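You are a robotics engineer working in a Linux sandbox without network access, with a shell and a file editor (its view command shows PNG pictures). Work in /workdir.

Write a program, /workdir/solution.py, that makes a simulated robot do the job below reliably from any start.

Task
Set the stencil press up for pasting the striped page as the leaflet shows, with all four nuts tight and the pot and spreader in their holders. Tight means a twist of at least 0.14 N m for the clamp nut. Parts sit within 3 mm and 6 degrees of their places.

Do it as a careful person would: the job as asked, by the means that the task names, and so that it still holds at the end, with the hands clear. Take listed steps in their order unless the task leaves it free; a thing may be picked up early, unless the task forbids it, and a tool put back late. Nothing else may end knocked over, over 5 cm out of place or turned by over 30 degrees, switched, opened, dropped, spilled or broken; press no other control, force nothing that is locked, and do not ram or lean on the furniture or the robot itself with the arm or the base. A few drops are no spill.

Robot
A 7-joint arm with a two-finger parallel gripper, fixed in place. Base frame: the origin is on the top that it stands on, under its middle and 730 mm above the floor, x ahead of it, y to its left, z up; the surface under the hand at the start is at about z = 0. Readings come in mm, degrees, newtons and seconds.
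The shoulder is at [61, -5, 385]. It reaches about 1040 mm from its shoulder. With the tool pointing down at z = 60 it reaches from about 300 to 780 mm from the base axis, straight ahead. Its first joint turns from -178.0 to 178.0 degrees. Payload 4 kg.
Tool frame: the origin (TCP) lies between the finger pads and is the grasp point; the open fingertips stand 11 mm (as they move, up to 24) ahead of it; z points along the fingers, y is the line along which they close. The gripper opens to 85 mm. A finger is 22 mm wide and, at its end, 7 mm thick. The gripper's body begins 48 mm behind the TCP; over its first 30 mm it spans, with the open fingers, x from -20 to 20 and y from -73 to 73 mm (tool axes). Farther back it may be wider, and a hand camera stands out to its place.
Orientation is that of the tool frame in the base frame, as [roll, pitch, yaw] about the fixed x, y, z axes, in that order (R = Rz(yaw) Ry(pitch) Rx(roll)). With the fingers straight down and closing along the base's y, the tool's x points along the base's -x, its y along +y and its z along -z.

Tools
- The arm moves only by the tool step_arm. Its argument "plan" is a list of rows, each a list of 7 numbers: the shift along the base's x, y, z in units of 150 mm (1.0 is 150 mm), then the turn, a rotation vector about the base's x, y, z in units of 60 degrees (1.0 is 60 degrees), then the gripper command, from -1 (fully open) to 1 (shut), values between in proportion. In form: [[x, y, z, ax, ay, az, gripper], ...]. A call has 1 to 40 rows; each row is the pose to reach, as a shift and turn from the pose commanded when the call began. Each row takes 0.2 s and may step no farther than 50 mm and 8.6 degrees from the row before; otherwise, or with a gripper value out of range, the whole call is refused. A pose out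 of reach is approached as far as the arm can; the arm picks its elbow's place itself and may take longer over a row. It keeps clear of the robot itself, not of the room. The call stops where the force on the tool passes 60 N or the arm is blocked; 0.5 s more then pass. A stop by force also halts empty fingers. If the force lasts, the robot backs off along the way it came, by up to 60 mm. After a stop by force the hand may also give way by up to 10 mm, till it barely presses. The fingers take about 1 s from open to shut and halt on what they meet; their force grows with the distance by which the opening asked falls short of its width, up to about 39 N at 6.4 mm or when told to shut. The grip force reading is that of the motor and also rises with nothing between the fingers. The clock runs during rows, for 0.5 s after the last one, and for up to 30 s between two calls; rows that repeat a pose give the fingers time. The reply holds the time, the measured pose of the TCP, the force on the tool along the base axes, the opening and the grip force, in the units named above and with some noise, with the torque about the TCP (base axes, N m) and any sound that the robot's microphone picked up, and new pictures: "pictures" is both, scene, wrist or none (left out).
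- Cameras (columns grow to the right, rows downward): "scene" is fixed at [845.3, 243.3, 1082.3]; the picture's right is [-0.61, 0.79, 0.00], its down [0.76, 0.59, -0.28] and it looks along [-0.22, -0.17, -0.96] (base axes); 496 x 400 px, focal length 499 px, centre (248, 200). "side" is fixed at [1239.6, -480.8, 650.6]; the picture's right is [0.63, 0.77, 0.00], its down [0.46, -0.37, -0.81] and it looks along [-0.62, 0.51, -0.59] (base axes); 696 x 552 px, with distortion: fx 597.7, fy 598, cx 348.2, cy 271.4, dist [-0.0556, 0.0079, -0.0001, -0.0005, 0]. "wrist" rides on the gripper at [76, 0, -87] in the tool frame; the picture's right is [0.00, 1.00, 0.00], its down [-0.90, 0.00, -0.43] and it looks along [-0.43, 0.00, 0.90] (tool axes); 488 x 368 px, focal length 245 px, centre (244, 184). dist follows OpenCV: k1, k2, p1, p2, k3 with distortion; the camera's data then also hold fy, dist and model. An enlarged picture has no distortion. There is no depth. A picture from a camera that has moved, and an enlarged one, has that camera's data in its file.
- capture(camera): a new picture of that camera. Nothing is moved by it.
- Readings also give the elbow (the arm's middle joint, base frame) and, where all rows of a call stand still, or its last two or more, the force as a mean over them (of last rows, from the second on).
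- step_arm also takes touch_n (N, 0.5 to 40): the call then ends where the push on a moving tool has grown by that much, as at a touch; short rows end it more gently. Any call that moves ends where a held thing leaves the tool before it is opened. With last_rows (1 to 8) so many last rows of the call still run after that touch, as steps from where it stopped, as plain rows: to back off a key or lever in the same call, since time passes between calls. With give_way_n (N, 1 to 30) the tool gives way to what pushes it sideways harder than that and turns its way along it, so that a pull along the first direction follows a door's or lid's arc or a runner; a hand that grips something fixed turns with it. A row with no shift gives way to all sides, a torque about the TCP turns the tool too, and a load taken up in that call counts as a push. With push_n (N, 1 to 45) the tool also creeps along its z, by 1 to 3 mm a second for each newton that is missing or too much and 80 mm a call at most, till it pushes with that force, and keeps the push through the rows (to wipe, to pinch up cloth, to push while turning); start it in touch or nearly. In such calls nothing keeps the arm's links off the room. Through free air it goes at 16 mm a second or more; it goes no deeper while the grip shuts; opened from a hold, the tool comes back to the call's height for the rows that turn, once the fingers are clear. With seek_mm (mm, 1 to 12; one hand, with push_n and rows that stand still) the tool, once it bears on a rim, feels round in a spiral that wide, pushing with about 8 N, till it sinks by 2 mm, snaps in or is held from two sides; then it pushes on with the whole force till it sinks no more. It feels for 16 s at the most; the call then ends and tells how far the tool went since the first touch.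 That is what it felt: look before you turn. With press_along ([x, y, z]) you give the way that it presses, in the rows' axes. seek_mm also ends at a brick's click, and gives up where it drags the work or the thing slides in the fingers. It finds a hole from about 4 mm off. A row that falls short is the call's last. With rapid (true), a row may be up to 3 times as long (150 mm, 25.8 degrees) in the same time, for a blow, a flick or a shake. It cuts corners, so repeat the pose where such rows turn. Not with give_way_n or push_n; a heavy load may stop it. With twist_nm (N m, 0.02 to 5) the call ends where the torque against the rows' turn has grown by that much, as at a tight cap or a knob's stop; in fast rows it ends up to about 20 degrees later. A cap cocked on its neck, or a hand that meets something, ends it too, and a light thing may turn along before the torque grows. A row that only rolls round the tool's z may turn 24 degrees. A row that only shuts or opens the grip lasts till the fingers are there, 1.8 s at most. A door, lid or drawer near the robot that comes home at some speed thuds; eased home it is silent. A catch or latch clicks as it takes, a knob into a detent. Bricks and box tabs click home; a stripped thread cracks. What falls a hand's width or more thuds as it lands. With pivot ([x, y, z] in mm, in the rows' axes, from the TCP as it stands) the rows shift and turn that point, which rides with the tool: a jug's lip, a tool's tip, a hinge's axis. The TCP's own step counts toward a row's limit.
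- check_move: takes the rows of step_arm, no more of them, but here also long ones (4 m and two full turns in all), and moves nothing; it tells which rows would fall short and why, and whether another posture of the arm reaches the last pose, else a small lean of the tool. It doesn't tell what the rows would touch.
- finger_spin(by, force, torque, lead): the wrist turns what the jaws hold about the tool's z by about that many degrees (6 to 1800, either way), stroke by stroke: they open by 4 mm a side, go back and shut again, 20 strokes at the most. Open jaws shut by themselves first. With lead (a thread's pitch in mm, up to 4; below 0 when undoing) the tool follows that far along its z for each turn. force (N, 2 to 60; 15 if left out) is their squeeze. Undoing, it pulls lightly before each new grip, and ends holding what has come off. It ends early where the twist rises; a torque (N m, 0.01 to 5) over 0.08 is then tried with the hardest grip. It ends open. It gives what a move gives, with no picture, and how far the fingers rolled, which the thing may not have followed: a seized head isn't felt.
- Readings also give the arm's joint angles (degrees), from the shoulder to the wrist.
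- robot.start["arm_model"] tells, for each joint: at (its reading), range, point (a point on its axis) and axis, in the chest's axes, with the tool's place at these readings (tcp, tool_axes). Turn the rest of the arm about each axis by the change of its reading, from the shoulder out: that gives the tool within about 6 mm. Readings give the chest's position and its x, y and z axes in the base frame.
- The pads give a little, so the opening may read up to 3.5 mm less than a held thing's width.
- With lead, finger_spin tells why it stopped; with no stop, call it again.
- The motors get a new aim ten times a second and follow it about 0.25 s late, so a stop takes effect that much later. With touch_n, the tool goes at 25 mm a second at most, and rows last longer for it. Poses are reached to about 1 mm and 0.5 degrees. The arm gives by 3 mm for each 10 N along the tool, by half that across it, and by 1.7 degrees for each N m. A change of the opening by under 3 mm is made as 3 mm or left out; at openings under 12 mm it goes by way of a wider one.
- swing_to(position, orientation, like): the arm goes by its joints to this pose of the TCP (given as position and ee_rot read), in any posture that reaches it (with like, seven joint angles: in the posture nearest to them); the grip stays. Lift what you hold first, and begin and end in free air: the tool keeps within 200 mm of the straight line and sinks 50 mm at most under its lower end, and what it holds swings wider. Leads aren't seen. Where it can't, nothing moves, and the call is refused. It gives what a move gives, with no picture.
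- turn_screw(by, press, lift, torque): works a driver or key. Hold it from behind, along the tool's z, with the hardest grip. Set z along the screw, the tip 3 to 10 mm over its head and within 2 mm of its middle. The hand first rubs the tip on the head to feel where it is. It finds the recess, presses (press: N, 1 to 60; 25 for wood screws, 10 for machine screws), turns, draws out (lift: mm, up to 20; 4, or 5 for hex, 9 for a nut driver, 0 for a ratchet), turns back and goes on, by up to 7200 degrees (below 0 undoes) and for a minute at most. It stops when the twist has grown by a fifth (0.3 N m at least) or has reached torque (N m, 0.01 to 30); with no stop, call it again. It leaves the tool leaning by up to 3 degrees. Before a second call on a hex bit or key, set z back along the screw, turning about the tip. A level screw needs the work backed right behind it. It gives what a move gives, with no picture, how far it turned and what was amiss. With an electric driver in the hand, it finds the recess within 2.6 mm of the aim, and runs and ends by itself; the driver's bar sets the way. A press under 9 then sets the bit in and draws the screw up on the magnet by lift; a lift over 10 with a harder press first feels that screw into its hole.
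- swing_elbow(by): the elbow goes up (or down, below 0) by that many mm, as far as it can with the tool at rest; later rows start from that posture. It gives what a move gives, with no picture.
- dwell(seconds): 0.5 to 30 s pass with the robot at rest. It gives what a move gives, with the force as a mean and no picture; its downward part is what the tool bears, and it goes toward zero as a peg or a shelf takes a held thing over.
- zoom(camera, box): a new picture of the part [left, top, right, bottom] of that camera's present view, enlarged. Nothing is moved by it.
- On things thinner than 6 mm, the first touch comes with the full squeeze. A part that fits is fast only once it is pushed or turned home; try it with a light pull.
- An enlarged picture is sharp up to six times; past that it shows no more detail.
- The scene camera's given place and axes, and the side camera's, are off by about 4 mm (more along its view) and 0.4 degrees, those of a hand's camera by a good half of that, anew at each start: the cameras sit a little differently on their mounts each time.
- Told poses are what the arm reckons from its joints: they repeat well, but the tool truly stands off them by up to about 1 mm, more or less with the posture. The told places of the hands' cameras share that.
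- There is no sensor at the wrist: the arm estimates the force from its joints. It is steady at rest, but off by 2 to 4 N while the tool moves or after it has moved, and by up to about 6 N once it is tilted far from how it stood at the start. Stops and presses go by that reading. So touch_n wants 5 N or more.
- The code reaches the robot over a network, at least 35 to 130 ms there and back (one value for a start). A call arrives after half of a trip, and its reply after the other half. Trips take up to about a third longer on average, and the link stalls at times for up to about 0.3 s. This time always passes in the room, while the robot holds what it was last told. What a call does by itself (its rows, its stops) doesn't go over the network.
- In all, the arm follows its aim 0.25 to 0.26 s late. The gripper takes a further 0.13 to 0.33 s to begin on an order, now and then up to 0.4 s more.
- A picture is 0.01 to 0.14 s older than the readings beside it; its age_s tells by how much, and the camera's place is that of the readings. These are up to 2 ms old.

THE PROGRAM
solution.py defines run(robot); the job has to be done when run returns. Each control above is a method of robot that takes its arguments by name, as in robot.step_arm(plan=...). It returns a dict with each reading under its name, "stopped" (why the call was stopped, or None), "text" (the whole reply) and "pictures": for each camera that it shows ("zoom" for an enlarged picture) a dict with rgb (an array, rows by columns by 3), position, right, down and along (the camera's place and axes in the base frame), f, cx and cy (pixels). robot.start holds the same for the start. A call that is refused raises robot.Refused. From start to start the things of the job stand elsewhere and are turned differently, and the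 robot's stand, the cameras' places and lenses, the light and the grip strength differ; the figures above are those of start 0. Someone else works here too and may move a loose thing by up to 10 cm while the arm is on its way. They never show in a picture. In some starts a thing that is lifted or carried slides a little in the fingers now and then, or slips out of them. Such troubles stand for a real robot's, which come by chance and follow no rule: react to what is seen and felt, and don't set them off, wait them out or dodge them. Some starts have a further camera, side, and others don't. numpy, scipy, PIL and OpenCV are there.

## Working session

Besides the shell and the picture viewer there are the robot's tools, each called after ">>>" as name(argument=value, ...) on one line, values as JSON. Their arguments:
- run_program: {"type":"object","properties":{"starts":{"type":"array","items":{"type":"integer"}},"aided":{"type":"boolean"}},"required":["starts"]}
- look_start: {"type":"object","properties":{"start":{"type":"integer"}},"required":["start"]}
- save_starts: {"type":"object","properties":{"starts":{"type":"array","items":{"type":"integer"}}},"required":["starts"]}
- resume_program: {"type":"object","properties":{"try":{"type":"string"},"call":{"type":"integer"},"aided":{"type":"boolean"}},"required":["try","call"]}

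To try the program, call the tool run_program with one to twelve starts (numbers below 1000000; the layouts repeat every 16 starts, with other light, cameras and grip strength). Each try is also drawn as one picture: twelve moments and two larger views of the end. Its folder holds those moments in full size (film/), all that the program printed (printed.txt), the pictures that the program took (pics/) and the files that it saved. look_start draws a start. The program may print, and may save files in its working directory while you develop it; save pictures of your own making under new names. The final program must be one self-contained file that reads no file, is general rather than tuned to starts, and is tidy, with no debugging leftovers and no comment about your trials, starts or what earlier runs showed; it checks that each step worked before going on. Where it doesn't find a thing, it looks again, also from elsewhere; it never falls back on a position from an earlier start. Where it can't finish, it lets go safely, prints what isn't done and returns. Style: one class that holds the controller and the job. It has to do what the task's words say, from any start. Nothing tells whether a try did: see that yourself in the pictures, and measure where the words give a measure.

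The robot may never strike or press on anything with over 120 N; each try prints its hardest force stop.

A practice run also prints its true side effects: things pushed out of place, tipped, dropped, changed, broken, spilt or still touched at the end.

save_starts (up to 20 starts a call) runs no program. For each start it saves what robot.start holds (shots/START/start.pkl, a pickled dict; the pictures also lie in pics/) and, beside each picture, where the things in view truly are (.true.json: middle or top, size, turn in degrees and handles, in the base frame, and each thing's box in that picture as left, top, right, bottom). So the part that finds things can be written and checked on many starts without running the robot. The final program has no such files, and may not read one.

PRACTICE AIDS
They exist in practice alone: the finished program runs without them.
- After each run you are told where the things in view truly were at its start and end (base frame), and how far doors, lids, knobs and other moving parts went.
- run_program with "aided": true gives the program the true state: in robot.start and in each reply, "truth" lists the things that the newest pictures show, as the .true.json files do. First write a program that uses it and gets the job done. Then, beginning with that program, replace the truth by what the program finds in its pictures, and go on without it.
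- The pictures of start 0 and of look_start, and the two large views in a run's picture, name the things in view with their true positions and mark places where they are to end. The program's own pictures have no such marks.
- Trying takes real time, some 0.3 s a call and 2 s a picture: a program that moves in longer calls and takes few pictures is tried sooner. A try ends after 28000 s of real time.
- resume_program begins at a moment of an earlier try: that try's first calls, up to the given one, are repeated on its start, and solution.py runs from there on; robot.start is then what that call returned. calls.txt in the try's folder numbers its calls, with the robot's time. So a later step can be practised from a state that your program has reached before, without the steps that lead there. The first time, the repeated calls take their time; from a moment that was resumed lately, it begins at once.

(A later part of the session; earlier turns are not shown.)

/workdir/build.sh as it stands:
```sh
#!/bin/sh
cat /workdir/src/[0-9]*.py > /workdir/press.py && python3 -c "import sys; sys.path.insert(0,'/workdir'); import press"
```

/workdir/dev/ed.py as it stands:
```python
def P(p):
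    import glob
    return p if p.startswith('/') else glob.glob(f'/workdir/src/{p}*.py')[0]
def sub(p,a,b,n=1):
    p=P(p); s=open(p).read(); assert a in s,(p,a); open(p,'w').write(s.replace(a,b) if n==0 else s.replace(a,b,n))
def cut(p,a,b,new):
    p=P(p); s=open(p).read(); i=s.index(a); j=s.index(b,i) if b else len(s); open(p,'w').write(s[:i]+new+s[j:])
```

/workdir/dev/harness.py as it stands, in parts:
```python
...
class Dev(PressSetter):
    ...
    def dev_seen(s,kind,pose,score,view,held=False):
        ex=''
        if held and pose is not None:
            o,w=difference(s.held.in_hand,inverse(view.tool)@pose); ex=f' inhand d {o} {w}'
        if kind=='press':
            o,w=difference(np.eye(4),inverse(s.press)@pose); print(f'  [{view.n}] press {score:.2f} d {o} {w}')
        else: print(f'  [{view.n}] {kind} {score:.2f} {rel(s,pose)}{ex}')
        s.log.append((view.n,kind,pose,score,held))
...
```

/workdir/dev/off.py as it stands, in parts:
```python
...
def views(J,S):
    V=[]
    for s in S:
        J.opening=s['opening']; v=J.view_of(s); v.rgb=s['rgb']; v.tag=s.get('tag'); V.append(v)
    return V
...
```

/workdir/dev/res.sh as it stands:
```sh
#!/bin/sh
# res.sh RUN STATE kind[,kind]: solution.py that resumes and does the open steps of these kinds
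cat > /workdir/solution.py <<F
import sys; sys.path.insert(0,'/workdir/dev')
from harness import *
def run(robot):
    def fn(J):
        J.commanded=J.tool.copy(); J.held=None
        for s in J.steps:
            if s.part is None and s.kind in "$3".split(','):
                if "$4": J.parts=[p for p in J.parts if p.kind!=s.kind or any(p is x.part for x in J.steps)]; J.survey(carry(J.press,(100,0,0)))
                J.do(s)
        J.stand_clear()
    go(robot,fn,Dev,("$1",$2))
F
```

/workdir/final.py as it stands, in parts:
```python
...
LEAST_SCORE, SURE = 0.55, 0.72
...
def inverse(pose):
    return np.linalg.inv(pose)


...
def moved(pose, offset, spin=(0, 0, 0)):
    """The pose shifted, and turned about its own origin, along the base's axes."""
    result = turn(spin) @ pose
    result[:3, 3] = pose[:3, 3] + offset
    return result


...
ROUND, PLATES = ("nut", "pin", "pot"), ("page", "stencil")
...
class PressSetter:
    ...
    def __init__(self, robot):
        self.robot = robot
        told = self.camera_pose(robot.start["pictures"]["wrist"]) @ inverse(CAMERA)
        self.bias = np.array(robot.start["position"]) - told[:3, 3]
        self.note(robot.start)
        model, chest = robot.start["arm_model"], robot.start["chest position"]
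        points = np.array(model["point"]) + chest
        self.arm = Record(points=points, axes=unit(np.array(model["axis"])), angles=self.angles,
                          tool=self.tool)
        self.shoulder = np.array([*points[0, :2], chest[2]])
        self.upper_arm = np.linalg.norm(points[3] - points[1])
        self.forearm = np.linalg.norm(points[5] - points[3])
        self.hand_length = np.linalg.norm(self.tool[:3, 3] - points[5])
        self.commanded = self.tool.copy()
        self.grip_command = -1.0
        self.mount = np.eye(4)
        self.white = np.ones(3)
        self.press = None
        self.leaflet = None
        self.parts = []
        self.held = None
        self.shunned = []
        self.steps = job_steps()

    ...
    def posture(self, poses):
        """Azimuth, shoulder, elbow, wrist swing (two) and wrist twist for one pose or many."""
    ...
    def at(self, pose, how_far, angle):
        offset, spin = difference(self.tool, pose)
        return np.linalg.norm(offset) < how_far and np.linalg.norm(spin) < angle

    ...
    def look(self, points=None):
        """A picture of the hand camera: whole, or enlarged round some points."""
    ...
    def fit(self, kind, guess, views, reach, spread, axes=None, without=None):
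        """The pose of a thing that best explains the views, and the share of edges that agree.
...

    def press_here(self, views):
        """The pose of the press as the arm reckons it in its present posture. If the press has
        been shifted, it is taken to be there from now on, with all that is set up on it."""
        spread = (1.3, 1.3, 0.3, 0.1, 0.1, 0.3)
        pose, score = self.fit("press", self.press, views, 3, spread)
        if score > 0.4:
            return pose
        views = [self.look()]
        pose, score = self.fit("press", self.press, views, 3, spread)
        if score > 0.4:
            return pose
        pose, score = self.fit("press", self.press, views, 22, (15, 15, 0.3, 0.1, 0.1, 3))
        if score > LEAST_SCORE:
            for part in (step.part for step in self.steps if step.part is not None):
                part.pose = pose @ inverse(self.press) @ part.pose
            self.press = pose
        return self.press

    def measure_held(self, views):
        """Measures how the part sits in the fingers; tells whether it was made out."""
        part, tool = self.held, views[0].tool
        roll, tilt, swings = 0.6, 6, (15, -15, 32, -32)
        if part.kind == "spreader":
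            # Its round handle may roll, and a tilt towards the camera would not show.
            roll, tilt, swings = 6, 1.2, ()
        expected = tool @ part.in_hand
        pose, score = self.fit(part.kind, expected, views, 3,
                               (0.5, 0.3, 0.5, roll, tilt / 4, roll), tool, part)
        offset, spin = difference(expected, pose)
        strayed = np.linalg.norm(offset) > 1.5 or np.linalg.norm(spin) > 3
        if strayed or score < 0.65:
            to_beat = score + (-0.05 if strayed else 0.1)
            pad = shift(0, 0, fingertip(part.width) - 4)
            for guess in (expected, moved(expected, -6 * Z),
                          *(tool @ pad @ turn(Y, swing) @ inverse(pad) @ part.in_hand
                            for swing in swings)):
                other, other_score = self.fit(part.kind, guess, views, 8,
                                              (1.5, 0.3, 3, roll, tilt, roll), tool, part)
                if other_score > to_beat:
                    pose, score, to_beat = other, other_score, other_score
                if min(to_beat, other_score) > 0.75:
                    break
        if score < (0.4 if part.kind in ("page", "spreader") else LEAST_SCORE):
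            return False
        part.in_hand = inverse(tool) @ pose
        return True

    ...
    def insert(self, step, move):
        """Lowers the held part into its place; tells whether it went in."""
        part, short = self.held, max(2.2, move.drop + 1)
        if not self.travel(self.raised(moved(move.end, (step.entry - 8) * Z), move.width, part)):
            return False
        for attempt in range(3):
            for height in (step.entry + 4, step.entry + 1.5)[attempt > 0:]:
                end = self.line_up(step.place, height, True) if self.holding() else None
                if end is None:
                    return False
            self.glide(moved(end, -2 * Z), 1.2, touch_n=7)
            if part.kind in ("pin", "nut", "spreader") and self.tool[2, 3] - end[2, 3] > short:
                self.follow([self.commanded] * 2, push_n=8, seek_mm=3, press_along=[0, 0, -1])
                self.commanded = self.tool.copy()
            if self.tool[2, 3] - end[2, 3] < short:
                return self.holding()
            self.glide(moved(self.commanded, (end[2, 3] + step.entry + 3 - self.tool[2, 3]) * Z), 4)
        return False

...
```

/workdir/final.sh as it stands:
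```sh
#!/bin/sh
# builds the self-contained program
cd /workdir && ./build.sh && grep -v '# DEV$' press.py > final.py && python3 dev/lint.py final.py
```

```bash
cd /workdir; python3 dev/harness.py 034_start1018 113,114,115,116 4 380 raw; grep -h "lowered" runs/025*/log.txt runs/03[34]*/log.txt | grep -E " (1.59|1.71|1.84|1.95|2.03)\]" | grep -E "op 2[01]\." | sed -E 's/ T \[[^]]*\]//' | cut -c1-150; cat tmp/mc2.txt
```

```text
  lowered t=1256.6 F [-1.9, -0.9, 6.2] op 20.5 gf 29.5  off [ 0.28 -0.37  1.71]
  lowered t=1012.6 F [-2.0, -1.1, 0.6] op 20.3 gf 24.6 stopped in row 7: the force on the tool  off [-0.44  0.05  1.84]
  lowered t=1051.7 F [-0.4, -1.2, -0.5] op 20.3 gf 20.3 stopped in row 7: the force on the tool  off [-0.23  0.14  1.95]
  lowered t=594.0 F [0.2, -1.5, 6.2] op 20.4 gf 41.9  off [0.56 0.65 2.03]
  lowered t=1024.6 F [-1.8, 0.4, 3.9] op 20.4 gf 24.9  off [-0.18 -0.09  1.59]
pot bad 0 of 30 detours in 0
```

View /workdir/tmp/v.png

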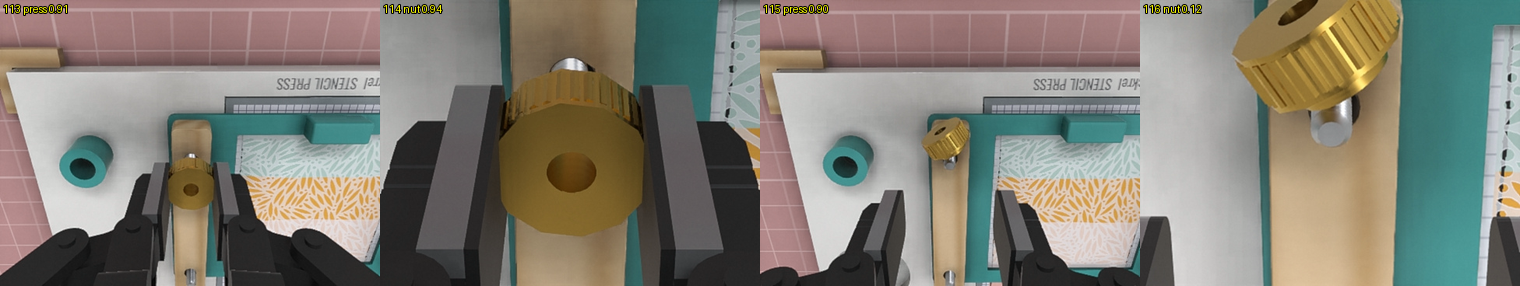

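```bash
cd /workdir; python3 - <<'E'
import sys; sys.path.insert(0,'dev')
from ed import *
cut('60','''    def press_here(self, views):''','''    def measure_held(self, views):''','''    def press_here(self, views):
        """The pose of the press as the arm reckons it in its present posture. A close view may
        lack edges in one direction, so the fit starts from what was last seen from near here."""
        guess = moved(self.press, self.drift.offset * self.at(self.drift.tool, 50, 10))
        spread = (1.3, 1.3, 0.3, 0.1, 0.1, 0.3)
        pose, score = self.fit("press", guess, views, 3, spread)
        self.dev_seen("press", pose, score, views[0])  # DEV
        if score < 0.4:
            view = self.look()
            pose, score = self.fit("press", guess, [view], 3, spread)
            self.dev_seen("press", pose, score, view)  # DEV
            if score < 0.4:
                pose = self.press if self.relocate(view) else guess
        self.drift = Record(tool=self.tool, offset=(pose - self.press)[:3, 3] * [1, 1, 0])
        return pose

    def relocate(self, view):
        """Looks for a press that has been shifted with all that is on it; tells if it was found."""
        pose, score = self.fit("press", self.press, [view], 22, (15, 15, 0.3, 0.1, 0.1, 3))
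        self.dev_seen("press", pose, score, view)  # DEV
        if score > LEAST_SCORE:
            print("  PRESS MOVED")  # DEV
            for part in (step.part for step in self.steps if step.part is not None):
                part.pose = pose @ inverse(self.press) @ part.pose
            self.press = pose
        return score > LEAST_SCORE

''')
sub('60','''            if part.kind in ("pin", "nut", "spreader") and self.tool[2, 3] - end[2, 3] > short:
''','''            doubtful = self.tool[2, 3] - end[2, 3] > (1.4 if part.kind == "nut" else short)
            if doubtful and part.kind not in PLATES:
''')
sub('17','''        self.leaflet = None
''','''        self.drift = Record(tool=self.tool, offset=np.zeros(3))
        self.leaflet = None
''')
E
./final.sh; grep -A1 "== bar \[-111" runs/034_start1018/log.txt runs/034_start1026/log.txt runs/033_start113/log.txt | grep checkpoint; sh dev/res.sh 033_start123 406 pot; pkill -f mc2.py; cat tmp/mc2.txt
```

```text
triple blanks 0 lines 1966 prints 3
runs/034_start1018/log.txt-  checkpoint call 178
runs/034_start1026/log.txt-  checkpoint call 156
runs/033_start113/log.txt-  checkpoint call 194
pot bad 0 of 30 detours in 0Traceback (most recent call last):
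  File "<stdin>", line 35, in <module>
  File "/workdir/dev/ed.py", line 5, in sub
    p=P(p); s=open(p).read(); assert a in s,(p,a); open(p,'w').write(s.replace(a,b) if n==0 else s.replace(a,b,n))
                                     ^^^^^^
AssertionError: ('/workdir/src/17_grips.py', '        self.leaflet = None\n')
```

>>> resume_program(try="033_start123", call=406)

```text
start 123: the program ran to its end; ended at 1286 s after 20 calls; force stops 0; side effects: sp pot is still touched; picture: runs/036_start123/film.png
truly, at the start (base frame, mm): mounted striped page middle [424.0, 135.0, 15.0], turned 90.0 degrees; framed leaf stencil middle [275.0, 640.0, 16.0], turned 90.0 degrees; red register pin middle [253.0, 441.0, 19.0], turned 137.0 degrees; clamp bar middle [290.0, 135.0, 14.0], turned 180.0 degrees; red register pin middle [359.0, 529.0, 19.0], turned -133.0 degrees; clamp bar middle [228.0, 57.0, 14.0], turned 163.0 degrees; sealed paste pot middle [515.0, 661.0, 30.0], turned -165.0 degrees; pink paste spreader middle [379.0, 622.0, 21.0], turned 180.0 degrees; clamp nut middle [288.0, -44.0, 10.0], turned -1.0 degrees; clamp nut middle [436.0, -7.0, 14.0], turned -120.0 degrees; clamp nut middle [212.0, 211.0, 14.0], turned 114.0 degrees; clamp nut middle [540.0, 96.0, 6.0], turned 2.0 degrees
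truly, at the end (base frame, mm): mounted striped page middle [385.0, 335.0, 26.0], turned 90.0 degrees; framed leaf stencil middle [403.0, 335.0, 29.0], turned 90.0 degrees; red register pin middle [308.0, 293.0, 23.0], turned 121.0 degrees; clamp bar middle [403.0, 259.0, 31.0], turned 90.0 degrees; red register pin middle [307.0, 376.0, 23.0], turned -130.0 degrees; clamp bar middle [404.0, 411.0, 31.0], turned 91.0 degrees; sealed paste pot middle [346.0, 467.0, 81.0], turned -120.0 degrees; pink paste spreader middle [379.0, 622.0, 21.0], turned 180.0 degrees; clamp nut middle [446.0, 259.0, 43.0], turned 145.0 degrees; clamp nut middle [361.0, 411.0, 43.0], turned -114.0 degrees; clamp nut middle [362.0, 259.0, 43.0], turned 100.0 degrees; clamp nut middle [445.0, 411.0, 43.0], turned 2.0 degrees; stencil press middle [385.0, 370.0, 28.0], turned 90.0 degrees; pink project board middle [365.0, 370.0, 10.0], turned 90.0 degrees; press leaflet middle [45.0, 449.0, 133.0], turned 81.0 degrees; red ribbon reel middle [250.0, 870.0, 9.0], turned 90.0 degrees
EXC AttributeError("'Dev' object has no attribute 'drift'")
END t 1286.1 {'ANEW': 0, 'slipped': 0, 'leant': 0, 'REFUSED': 0, 'DETOUR': 0, 'SWING STOP': 0, 'NOT ARR': 0, 'fell short': 0, 'MOVED': 0, 'gripped': 1, 'sought': 0, 'Stopped': 0, 'Not done': 0} real 30 views 3 done 10
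```

```bash
cd /workdir; grep -n "self.leaflet = None" src/*; grep -c "drift" src/*; python3 - <<'E'
import sys; sys.path.insert(0,'dev')
from ed import *
if 'self.drift' not in open('src/20_arm.py').read():
    sub('20','''        self.leaflet = None
''','''        self.drift = Record(tool=self.tool, offset=np.zeros(3))
        self.leaflet = None
''')
E
./final.sh; grep -n "drift\|doubtful" final.py; sh dev/res.sh 033_start123 406 pot
```

```text
src/20_arm.py:24:        self.leaflet = None
src/10_head.py:0
src/15_looks.py:0
src/17_grips.py:0
src/20_arm.py:0
src/30_vision.py:0
src/40_find.py:0
src/50_plan.py:0
src/60_job.py:2
triple blanks 0 lines 1967 prints 3
615:        self.drift = Record(tool=self.tool, offset=np.zeros(3))
1279:        """Fits a long part anew from beside a doubtful pose: parallel edges are easily mistaken."""
1350:        """Adds the parts that the hand camera shows in a region; gives the doubtful sightings."""
1385:        """Scans a small region round a doubtful sighting from nearby."""
1694:        guess = moved(self.press, self.drift.offset * self.at(self.drift.tool, 50, 10))
1702:        self.drift = Record(tool=self.tool, offset=(pose - self.press)[:3, 3] * [1, 1, 0])
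1802:            doubtful = self.tool[2, 3] - end[2, 3] > (1.4 if part.kind == "nut" else short)
1803:            if doubtful and part.kind not in PLATES:
```

>>> resume_program(try="033_start123", call=406)

```text
start 123: the program ran to its end; ended at 1303 s after 31 calls; force stops 0; side effects: none; picture: runs/037_start123/film.png
truly, at the start (base frame, mm): mounted striped page middle [424.0, 135.0, 15.0], turned 90.0 degrees; framed leaf stencil middle [275.0, 640.0, 16.0], turned 90.0 degrees; red register pin middle [253.0, 441.0, 19.0], turned 137.0 degrees; clamp bar middle [290.0, 135.0, 14.0], turned 180.0 degrees; red register pin middle [359.0, 529.0, 19.0], turned -133.0 degrees; clamp bar middle [228.0, 57.0, 14.0], turned 163.0 degrees; sealed paste pot middle [515.0, 661.0, 30.0], turned -165.0 degrees; pink paste spreader middle [379.0, 622.0, 21.0], turned 180.0 degrees; clamp nut middle [288.0, -44.0, 10.0], turned -1.0 degrees; clamp nut middle [436.0, -7.0, 14.0], turned -120.0 degrees; clamp nut middle [212.0, 211.0, 14.0], turned 114.0 degrees; clamp nut middle [540.0, 96.0, 6.0], turned 2.0 degrees
truly, at the end (base frame, mm): mounted striped page middle [385.0, 335.0, 26.0], turned 90.0 degrees; framed leaf stencil middle [403.0, 335.0, 29.0], turned 90.0 degrees; red register pin middle [308.0, 293.0, 23.0], turned 121.0 degrees; clamp bar middle [403.0, 259.0, 31.0], turned 90.0 degrees; red register pin middle [307.0, 376.0, 23.0], turned -130.0 degrees; clamp bar middle [404.0, 411.0, 31.0], turned 91.0 degrees; sealed paste pot middle [345.0, 467.0, 33.0], turned -118.0 degrees; pink paste spreader middle [379.0, 622.0, 21.0], turned 180.0 degrees; clamp nut middle [446.0, 259.0, 43.0], turned 145.0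 degrees; clamp nut middle [361.0, 411.0, 43.0], turned -114.0 degrees; clamp nut middle [362.0, 259.0, 43.0], turned 100.0 degrees; clamp nut middle [445.0, 411.0, 43.0], turned 2.0 degrees; stencil press middle [385.0, 370.0, 28.0], turned 90.0 degrees; pink project board middle [365.0, 370.0, 10.0], turned 90.0 degrees; press leaflet middle [45.0, 449.0, 133.0], turned 81.0 degrees
END t 1302.5 {'ANEW': 0, 'slipped': 0, 'leant': 0, 'REFUSED': 0, 'DETOUR': 0, 'SWING STOP': 0, 'NOT ARR': 0, 'fell short': 0, 'MOVED': 0, 'gripped': 1, 'sought': 0, 'Stopped': 0, 'Not done': 0} real 48 views 5 done 11
```

```bash
cd /workdir && ls && ./final.sh && wc -l final.py && diff final.py final_033.py | head -200
```

```text
__pycache__
build.sh
dev
fallback_027.py
final.py
final.sh
final_033.py
pics
press.py
runs
shots
solution.py
src
src_ctx4
src_ctx5
src_ctx6
src_ctx7
src_ctx8
src_ctx9
start0
tmp
triple blanks 0 lines 1967 prints 3
1967 final.py
615d614
<         self.drift = Record(tool=self.tool, offset=np.zeros(3))
778c777
<     def route(self, start, target, arches):
---
>     def route(self, target, arches):
781c780
<         source, end, room = self.chain(start).tool, self.joint_angles(target), self.room_finder()
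---
>         start, end, room = self.angles, self.joint_angles(target), self.room_finder()
785c784
<             gone = np.array([distance(pose, source), distance(pose, target)])
---
>             gone = np.array([distance(pose, self.tool), distance(pose, target)])
793c792
<         room_at_ends = np.array([room(source), room(target)])
---
>         room_at_ends = np.array([room(self.tool), room(target)])
801c800
<                 stop[:] = self.brought_to(stop, (source + share * (target - source))[:3, 3])
---
>                 stop[:] = self.brought_to(stop, (self.tool + share * (target - self.tool))[:3, 3])
811,824d809
<     def detour(self, target):
<         """Stops on a way to the target by a pose over the board, where the hand has room to turn;
<         None if there is none."""
<         poses = np.array([self.press @ shift(x, -20, 170) @ spin @ FLIP
<                           for x in (0, -170, 170) for spin in spins(6)])
<         costs = self.strain(poses) + np.linalg.norm((poses - self.tool)[:, :3, 3], axis=1) / 200
<         for pose in poses[np.argsort(costs)[:min(np.isfinite(costs).sum(), 8)]]:
<             middle = self.joint_angles(pose)
<             there = self.route(self.angles, pose, ARCHES)
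<             onward = None if there is None else self.route(middle, target, ARCHES)
<             if onward is not None:
<                 return [*there, middle, *onward]
<         return None
< 
839c824
<             stops = self.route(self.angles, target, ARCHES[2 * attempt:])
---
>             stops = self.route(target, ARCHES[2 * attempt:])
841,843c826
<                 stops = self.route(self.angles, target, ARCHES)
<             if stops is None:
<                 stops = self.detour(target)
---
>                 stops = self.route(target, ARCHES)
1692,1694c1675,1676
<         """The pose of the press as the arm reckons it in its present posture. A close view may
<         lack edges in one direction, so the fit starts from what was last seen from near here."""
<         guess = moved(self.press, self.drift.offset * self.at(self.drift.tool, 50, 10))
---
>         """The pose of the press as the arm reckons it in its present posture. If the press has
>         been shifted, it is taken to be there from now on, with all that is set up on it."""
1696,1707c1678,1685
<         pose, score = self.fit("press", guess, views, 3, spread)
<         if score < 0.4:
<             view = self.look()
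<             pose, score = self.fit("press", guess, [view], 3, spread)
<             if score < 0.4:
<                 pose = self.press if self.relocate(view) else guess
<         self.drift = Record(tool=self.tool, offset=(pose - self.press)[:3, 3] * [1, 1, 0])
<         return pose
< 
<     def relocate(self, view):
<         """Looks for a press that has been shifted with all that is on it; tells if it was found."""
<         pose, score = self.fit("press", self.press, [view], 22, (15, 15, 0.3, 0.1, 0.1, 3))
---
>         pose, score = self.fit("press", self.press, views, 3, spread)
>         if score > 0.4:
>             return pose
>         views = [self.look()]
>         pose, score = self.fit("press", self.press, views, 3, spread)
>         if score > 0.4:
>             return pose
>         pose, score = self.fit("press", self.press, views, 22, (15, 15, 0.3, 0.1, 0.1, 3))
1712c1690
<         return score > LEAST_SCORE
---
>         return self.press
1802,1803c1780
<             doubtful = self.tool[2, 3] - end[2, 3] > (1.4 if part.kind == "nut" else short)
<             if doubtful and part.kind not in PLATES:
---
>             if part.kind in ("pin", "nut", "spreader") and self.tool[2, 3] - end[2, 3] > short:
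```

```bash
cd /workdir && cat dev/res.sh && sh dev/res.sh 034_start1018 178 bar && cat solution.py && sed -n 1685,1830p final.py
```

```text
#!/bin/sh
# res.sh RUN STATE kind[,kind]: solution.py that resumes and does the open steps of these kinds
cat > /workdir/solution.py <<F
import sys; sys.path.insert(0,'/workdir/dev')
from harness import *
def run(robot):
    def fn(J):
        J.commanded=J.tool.copy(); J.held=None
        for s in J.steps:
            if s.part is None and s.kind in "$3".split(','):
                if "$4": J.parts=[p for p in J.parts if p.kind!=s.kind or any(p is x.part for x in J.steps)]; J.survey(carry(J.press,(100,0,0)))
                J.do(s)
        J.stand_clear()
    go(robot,fn,Dev,("$1",$2))
F
import sys; sys.path.insert(0,'/workdir/dev')
from harness import *
def run(robot):
    def fn(J):
        J.commanded=J.tool.copy(); J.held=None
        for s in J.steps:
            if s.part is None and s.kind in "bar".split(','):
                if "": J.parts=[p for p in J.parts if p.kind!=s.kind or any(p is x.part for x in J.steps)]; J.survey(carry(J.press,(100,0,0)))
                J.do(s)
        J.stand_clear()
    go(robot,fn,Dev,("034_start1018",178))
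        around = carry(place, 70 * np.vstack([np.eye(3)[:2], -np.eye(3)[:2]]))
        views = [self.look(np.vstack([skin, around]))]
        if SHAPES[kind].radius < 20:
            views.append(self.look(np.vstack([skin, carry(place, SHAPES[kind].skin)])))
        return views

    def press_here(self, views):
        """The pose of the press as the arm reckons it in its present posture. A close view may
        lack edges in one direction, so the fit starts from what was last seen from near here."""
        guess = moved(self.press, self.drift.offset * self.at(self.drift.tool, 50, 10))
        spread = (1.3, 1.3, 0.3, 0.1, 0.1, 0.3)
        pose, score = self.fit("press", guess, views, 3, spread)
        if score < 0.4:
            view = self.look()
            pose, score = self.fit("press", guess, [view], 3, spread)
            if score < 0.4:
                pose = self.press if self.relocate(view) else guess
        self.drift = Record(tool=self.tool, offset=(pose - self.press)[:3, 3] * [1, 1, 0])
        return pose

    def relocate(self, view):
        """Looks for a press that has been shifted with all that is on it; tells if it was found."""
        pose, score = self.fit("press", self.press, [view], 22, (15, 15, 0.3, 0.1, 0.1, 3))
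        if score > LEAST_SCORE:
            for part in (step.part for step in self.steps if step.part is not None):
                part.pose = pose @ inverse(self.press) @ part.pose
            self.press = pose
        return score > LEAST_SCORE

    def measure_held(self, views):
        """Measures how the part sits in the fingers; tells whether it was made out."""
        part, tool = self.held, views[0].tool
        roll, tilt, swings = 0.6, 6, (15, -15, 32, -32)
        if part.kind == "spreader":
            # Its round handle may roll, and a tilt towards the camera would not show.
            roll, tilt, swings = 6, 1.2, ()
        expected = tool @ part.in_hand
        pose, score = self.fit(part.kind, expected, views, 3,
                               (0.5, 0.3, 0.5, roll, tilt / 4, roll), tool, part)
        offset, spin = difference(expected, pose)
        strayed = np.linalg.norm(offset) > 1.5 or np.linalg.norm(spin) > 3
        if strayed or score < 0.65:
            to_beat = score + (-0.05 if strayed else 0.1)
            pad = shift(0, 0, fingertip(part.width) - 4)
            for guess in (expected, moved(expected, -6 * Z),
                          *(tool @ pad @ turn(Y, swing) @ inverse(pad) @ part.in_hand
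                            for swing in swings)):
                other, other_score = self.fit(part.kind, guess, views, 8,
                                              (1.5, 0.3, 3, roll, tilt, roll), tool, part)
                if other_score > to_beat:
                    pose, score, to_beat = other, other_score, other_score
                if min(to_beat, other_score) > 0.75:
                    break
        if score < (0.4 if part.kind in ("page", "spreader") else LEAST_SCORE):
            return False
        part.in_hand = inverse(tool) @ pose
        return True

    @staticmethod
    def nearest(kind, place, pose):
        """Of the poses in which a part is at a place, the one that is least turned from a pose."""
        ways = [place @ way for way in SYMMETRIES[kind]]
        best = max(ways, key=lambda way: np.trace(way[:3, :3].T @ pose[:3, :3]))
        if kind in ROUND:
            best[:3, :3] = aimed(pose, 2, best[:3, 2])[:3, :3]
        return best

    def line_up(self, place, height, on_press):
        """Holds the part that far above a place in the press frame; gives the tool's pose for
        the place itself."""
        part = self.held
        views = self.views_of(part.kind, self.tool @ part.in_hand, self.press @ place)
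        place = (self.press_here(views) if on_press else self.press) @ place
        if not self.measure_held(views):
            return None
        end = self.nearest(part.kind, place, self.tool @ part.in_hand) @ inverse(part.in_hand)
        if angle_between(end[:3, 2], self.tool[:3, 2]) > 25 or not np.isfinite(self.strain(end)):
            return None
        self.commanded = self.tool.copy()
        above = moved(end, height * Z)
        level = moved(above, max(self.tool[2, 3] - above[2, 3], 0) * Z)
        if not self.follow(self.between(self.tool, level, 5) + self.between(level, above, 5),
                           touch_n=9):
            self.nudge(above, 0.5 if height < 12 else 0.8)
        return end

    def let_go(self, opening):
        part, self.held = self.held, None
        part.pose = self.tool @ part.in_hand
        self.set_opening(opening)
        self.withdraw()

    def put_down(self, tool, rest, opening, drop=0.0):
        """Sets the held part down on the table; the tool's pose for that is roughly known."""
        part = self.held
        arrived = self.travel(self.raised(tool, part.width, part))
        if not self.holding() or not arrived:
            return
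        end = self.line_up(inverse(self.press) @ rest, 6 + drop, False)
        self.glide(moved(tool if end is None else end, -1.5 * Z), 1.5, touch_n=6)
        if self.holding():
            self.let_go(opening)
            part.pose[2, 3] = rest[2, 3]
            if not self.measure(part):
                self.look_anew(part)

    def insert(self, step, move):
        """Lowers the held part into its place; tells whether it went in."""
        part, short = self.held, max(2.2, move.drop + 1)
        if not self.travel(self.raised(moved(move.end, (step.entry - 8) * Z), move.width, part)):
            return False
        for attempt in range(3):
            for height in (step.entry + 4, step.entry + 1.5)[attempt > 0:]:
                end = self.line_up(step.place, height, True) if self.holding() else None
                if end is None:
                    return False
            self.glide(moved(end, -2 * Z), 1.2, touch_n=7)
            doubtful = self.tool[2, 3] - end[2, 3] > (1.4 if part.kind == "nut" else short)
            if doubtful and part.kind not in PLATES:
                self.follow([self.commanded] * 2, push_n=8, seek_mm=3, press_along=[0, 0, -1])
                self.commanded = self.tool.copy()
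            if self.tool[2, 3] - end[2, 3] < short:
                return self.holding()
            self.glide(moved(self.commanded, (end[2, 3] + step.entry + 3 - self.tool[2, 3]) * Z), 4)
        return False

    def fetch(self, part, step):
        """Takes a part one move nearer to its place."""
        move = self.approach(part, step)
        if move is None or not self.pick(part, move):
            part.failures += 1
        elif move.staging:
            self.put_down(move.end, move.target, move.opening, move.drop)
        elif self.insert(step, move):
            self.let_go(move.opening)
        if self.holding():
            self.shunned.append(move.end)
            self.rise()
            self.put_down(move.start, move.source, move.opening)
        if self.holding():
            raise RuntimeError(f"there is no way to put the {part.kind} down")

    # ------------------------------------------------------------ the job

    def gauge(self, step, part, lowest=0.0):
        """How far above its place a part stands; None unless it is seen upright and in line."""
```

>>> resume_program(try="034_start1018", call=178)

```text
start 1018: the program ran to its end; ended at 292 s after 54 calls; force stops 0; side effects: none; picture: runs/038_start1018/film.png
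truly, at the start (base frame, mm): mounted striped page middle [524.0, 135.0, 15.0], turned 90.0 degrees; framed leaf stencil middle [375.0, 640.0, 16.0], turned 90.0 degrees; red register pin middle [300.0, 248.0, 11.0], turned -141.0 degrees; clamp bar middle [353.0, -22.0, 14.0], turned -93.0 degrees; red register pin middle [354.0, 525.0, 19.0], turned -176.0 degrees; clamp bar middle [299.0, 97.0, 13.0], turned -96.0 degrees; sealed paste pot middle [574.0, 709.0, 30.0], turned 58.0 degrees; pink paste spreader middle [479.0, 622.0, 21.0], turned 180.0 degrees; clamp nut middle [486.0, -39.0, 9.0], turned 150.0 degrees; clamp nut middle [560.0, -44.0, 6.0], turned -145.0 degrees; clamp nut middle [425.0, 29.0, 14.0], turned 10.0 degrees; clamp nut middle [615.0, 33.0, 14.0], turned -33.0 degrees; press leaflet middle [142.0, 420.0, 133.0], turned 82.0 degrees; pink project board middle [465.0, 370.0, 10.0], turned 90.0 degrees; stencil press middle [485.0, 370.0, 28.0], turned 90.0 degrees
truly, at the end (base frame, mm): mounted striped page middle [484.0, 335.0, 26.0], turned 90.0 degrees; framed leaf stencil middle [503.0, 335.0, 30.0], turned 90.0 degrees; red register pin middle [407.0, 293.0, 23.0], turned -125.0 degrees; clamp bar middle [502.0, 411.0, 31.0], turned -90.0 degrees; red register pin middle [407.0, 377.0, 23.0], turned -163.0 degrees; clamp bar middle [504.0, 259.0, 31.0], turned -90.0 degrees; sealed paste pot middle [574.0, 709.0, 30.0], turned 58.0 degrees; pink paste spreader middle [479.0, 622.0, 21.0], turned 180.0 degrees; clamp nut middle [486.0, -39.0, 9.0], turned 150.0 degrees; clamp nut middle [560.0, -44.0, 6.0], turned -145.0 degrees; clamp nut middle [425.0, 29.0, 14.0], turned 10.0 degrees; clamp nut middle [615.0, 33.0, 14.0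], turned -33.0 degrees; stencil press middle [485.0, 370.0, 28.0], turned 90.0 degrees; pink project board middle [465.0, 370.0, 10.0], turned 90.0 degrees; press leaflet middle [142.0, 420.0, 133.0], turned 82.0 degrees
END t 291.6 {'ANEW': 0, 'slipped': 0, 'leant': 0, 'REFUSED': 0, 'DETOUR': 0, 'SWING STOP': 0, 'NOT ARR': 0, 'fell short': 0, 'MOVED': 0, 'gripped': 2, 'sought': 0, 'Stopped': 0, 'Not done': 0} real 86 views 10 done 6
```

```bash
cd /workdir && cp final.py solution.py && cp final.py final_039.py && rm -rf src_ctx10 && cp -r src src_ctx10 && python3 -c "import solution; print('ok')" && sed -n 1830,1967p solution.py
```

```text
ok
        """How far above its place a part stands; None unless it is seen upright and in line."""
        for slant in (None, (0, -1, 1), (1, -0.3, 1), (-1, -0.3, 1)):
            place = self.press @ step.place
            if slant and not self.go_and_see(place[:3, 3], 170 + SHAPES[part.kind].radius,
                                             self.press[:3, :3] @ unit(np.array(slant))):
                continue
            height = np.clip(part.pose[2, 3] - place[2, 3], lowest, 0)
            views = self.views_of(part.kind, moved(place, height * Z), place)
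            place = self.press_here(views) @ step.place
            guess = self.nearest(part.kind, moved(place, height * Z), part.pose)
            spread = (step.play / 3, step.play / 3, 2, 1, 1, 6 if part.kind == "spreader" else 3)
            pose, score = self.fit(part.kind, guess, views, 4, spread, without=part)
            offset, spin = difference(self.nearest(part.kind, place, pose), pose)
            if (score > LEAST_SCORE and np.linalg.norm(offset[:2]) < step.play + 0.7
                    and lowest - 1.6 < offset[2] < 1.6 and np.linalg.norm(spin) < 5.5):
                part.pose = self.press @ step.place @ inverse(place) @ pose
                return offset[2]
        return None

    def lower_over(self, step, height, ways):
        """Lowers the open, upright hand till the TCP is so far above a place; gives that pose."""
        choices = step.place @ shift(0, 0, height) @ np.array(ways) @ FLIP
        tools = self.press @ choices
        turning = 3 - (tools[:, :3, :3] * self.tool[:3, :3]).sum((1, 2))
        best = (self.strain(tools) + turning).argmin()
        self.set_opening(34)
        if not self.travel(moved(tools[best], 24 * Z)):
            return None
        tool = self.press_here([self.look()]) @ choices[best]
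        self.nudge(moved(tool, 14 * Z), 0.5)
        if self.glide(tool, 3, touch_n=8):
            self.withdraw()
            return None
        return tool

    def square_blade(self, step):
        """The spreader's round handle rolls in the fingers, and a pinch on its blade turns it back;
        tells whether the blade came to lie flat between them."""
        if self.lower_over(step, 72, spins(2)) is None:
            return False
        self.set_opening(0)
        flat = 1 < self.opening < 3.5
        self.set_opening(34)
        self.withdraw()
        return flat

    def twist(self, angle, torque):
        """Turns the nut between the fingers; tells whether the twist rose to the torque."""
        self.note(self.robot.finger_spin(by=angle, force=15, torque=torque, lead=1))
        self.commanded = self.tool.copy()
        return "rose to the torque" in (self.reading["stopped"] or "")

    def spin_down(self, step, part, height):
        """Turns a nut down its stud; tells whether it then withstands a second hard twist. A weak
        grip slides round the nut before the first of the twists is reached."""
        tool, sunk = self.lower_over(step, height + 22, spins(24)), 0.0
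        if tool is None:
            return False
        turns = max(height + THREAD, 0) + 1.3
        while sunk < turns - 0.1:
            self.nudge(moved(self.commanded, tool[:3, 3] - sunk * Z - self.commanded[:3, 3]), 0.4)
            self.twist(min(360 * (turns - sunk), 1800), TWISTS[0])
            sunk += max(self.reading["fingers rolled"], 20) / 360
            if self.reading["stopped"]:
                break
        tight = any(self.twist(45, torque) for torque in TWISTS)
        part.pose = moved(part.pose, -min(sunk, max(height + THREAD, 0)) * Z)
        self.set_opening(36)
        self.withdraw()
        return tight

    def fasten(self, step, part):
        """Whether a part that seems to be at its place is truly home; a nut is tightened first."""
        if part.kind == "spreader" and not (self.square_blade(step) or self.square_blade(step)):
            return False
        height = self.gauge(step, part, -THREAD * (part.kind == "nut"))
        if height is None or part.kind != "nut":
            return height is not None
        for _ in range(4):
            tight = self.spin_down(step, part, height)
            self.gauge(step, part, -THREAD)
            height = part.pose[2, 3] - (self.press @ step.place)[2, 3]
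            if tight and height < 1.3 - THREAD:
                return True
        # A nut that is on its thread cannot be lifted off for a new attempt.
        step.loose = height < -1.3
        return step.loose

    def do(self, step):
        """Works at one step of the leaflet till its part is seen to be home."""
        self.shunned, searches = [], 0
        for _ in range(16):
            place = self.press @ step.place
            if not self.loose(step.kind):
                searches += 1
                if searches > 2:
                    raise RuntimeError(f"no {step.kind} was found")
                # A part that has dropped into its place is not picked out by the survey.
                self.parts.append(Record(kind=step.kind, pose=place, failures=0))
            part = min(self.loose(step.kind), key=lambda one: (
                distance(one.pose, place) > 9, one.failures, distance(one.pose, self.tool)))
            if distance(part.pose, place) < 9:
                if self.fasten(step, part):
                    step.part = part
                    return
                if not self.measure(part):
                    self.look_anew(part)
                    continue
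            self.fetch(part, step)
        raise RuntimeError(f"the {step.kind} could not be placed")

    def stand_clear(self):
        """Sets down whatever the hand holds, and takes the hand well away from the work."""
        if self.held is not None:
            self.glide(moved(self.commanded, -self.tool[2, 3] * Z), 3, touch_n=6)
            self.let_go(self.held.width + 14)
        self.glide(moved(self.commanded, 50 * Z))
        self.set_opening(85)
        if self.press is not None:
            self.go_and_see(carry(self.press, (0, 0, PRESS_TOP)), 380)

    def run(self):
        try:
            self.find_press()
            self.find_leaflet()
            self.survey()
            for step in self.steps:
                self.do(step)
        except (RuntimeError, self.robot.Refused) as trouble:
            print(f"Stopped, because {trouble}.")
        left = [f"tightening a {step.kind}" if step.loose else f"placing the {step.kind}"
                for step in self.steps if step.part is None or step.loose]
        print(f"Not done: {', '.join(left)}." if left else "The press is set up.")
        self.stand_clear()


def run(robot):
    PressSetter(robot).run()
```

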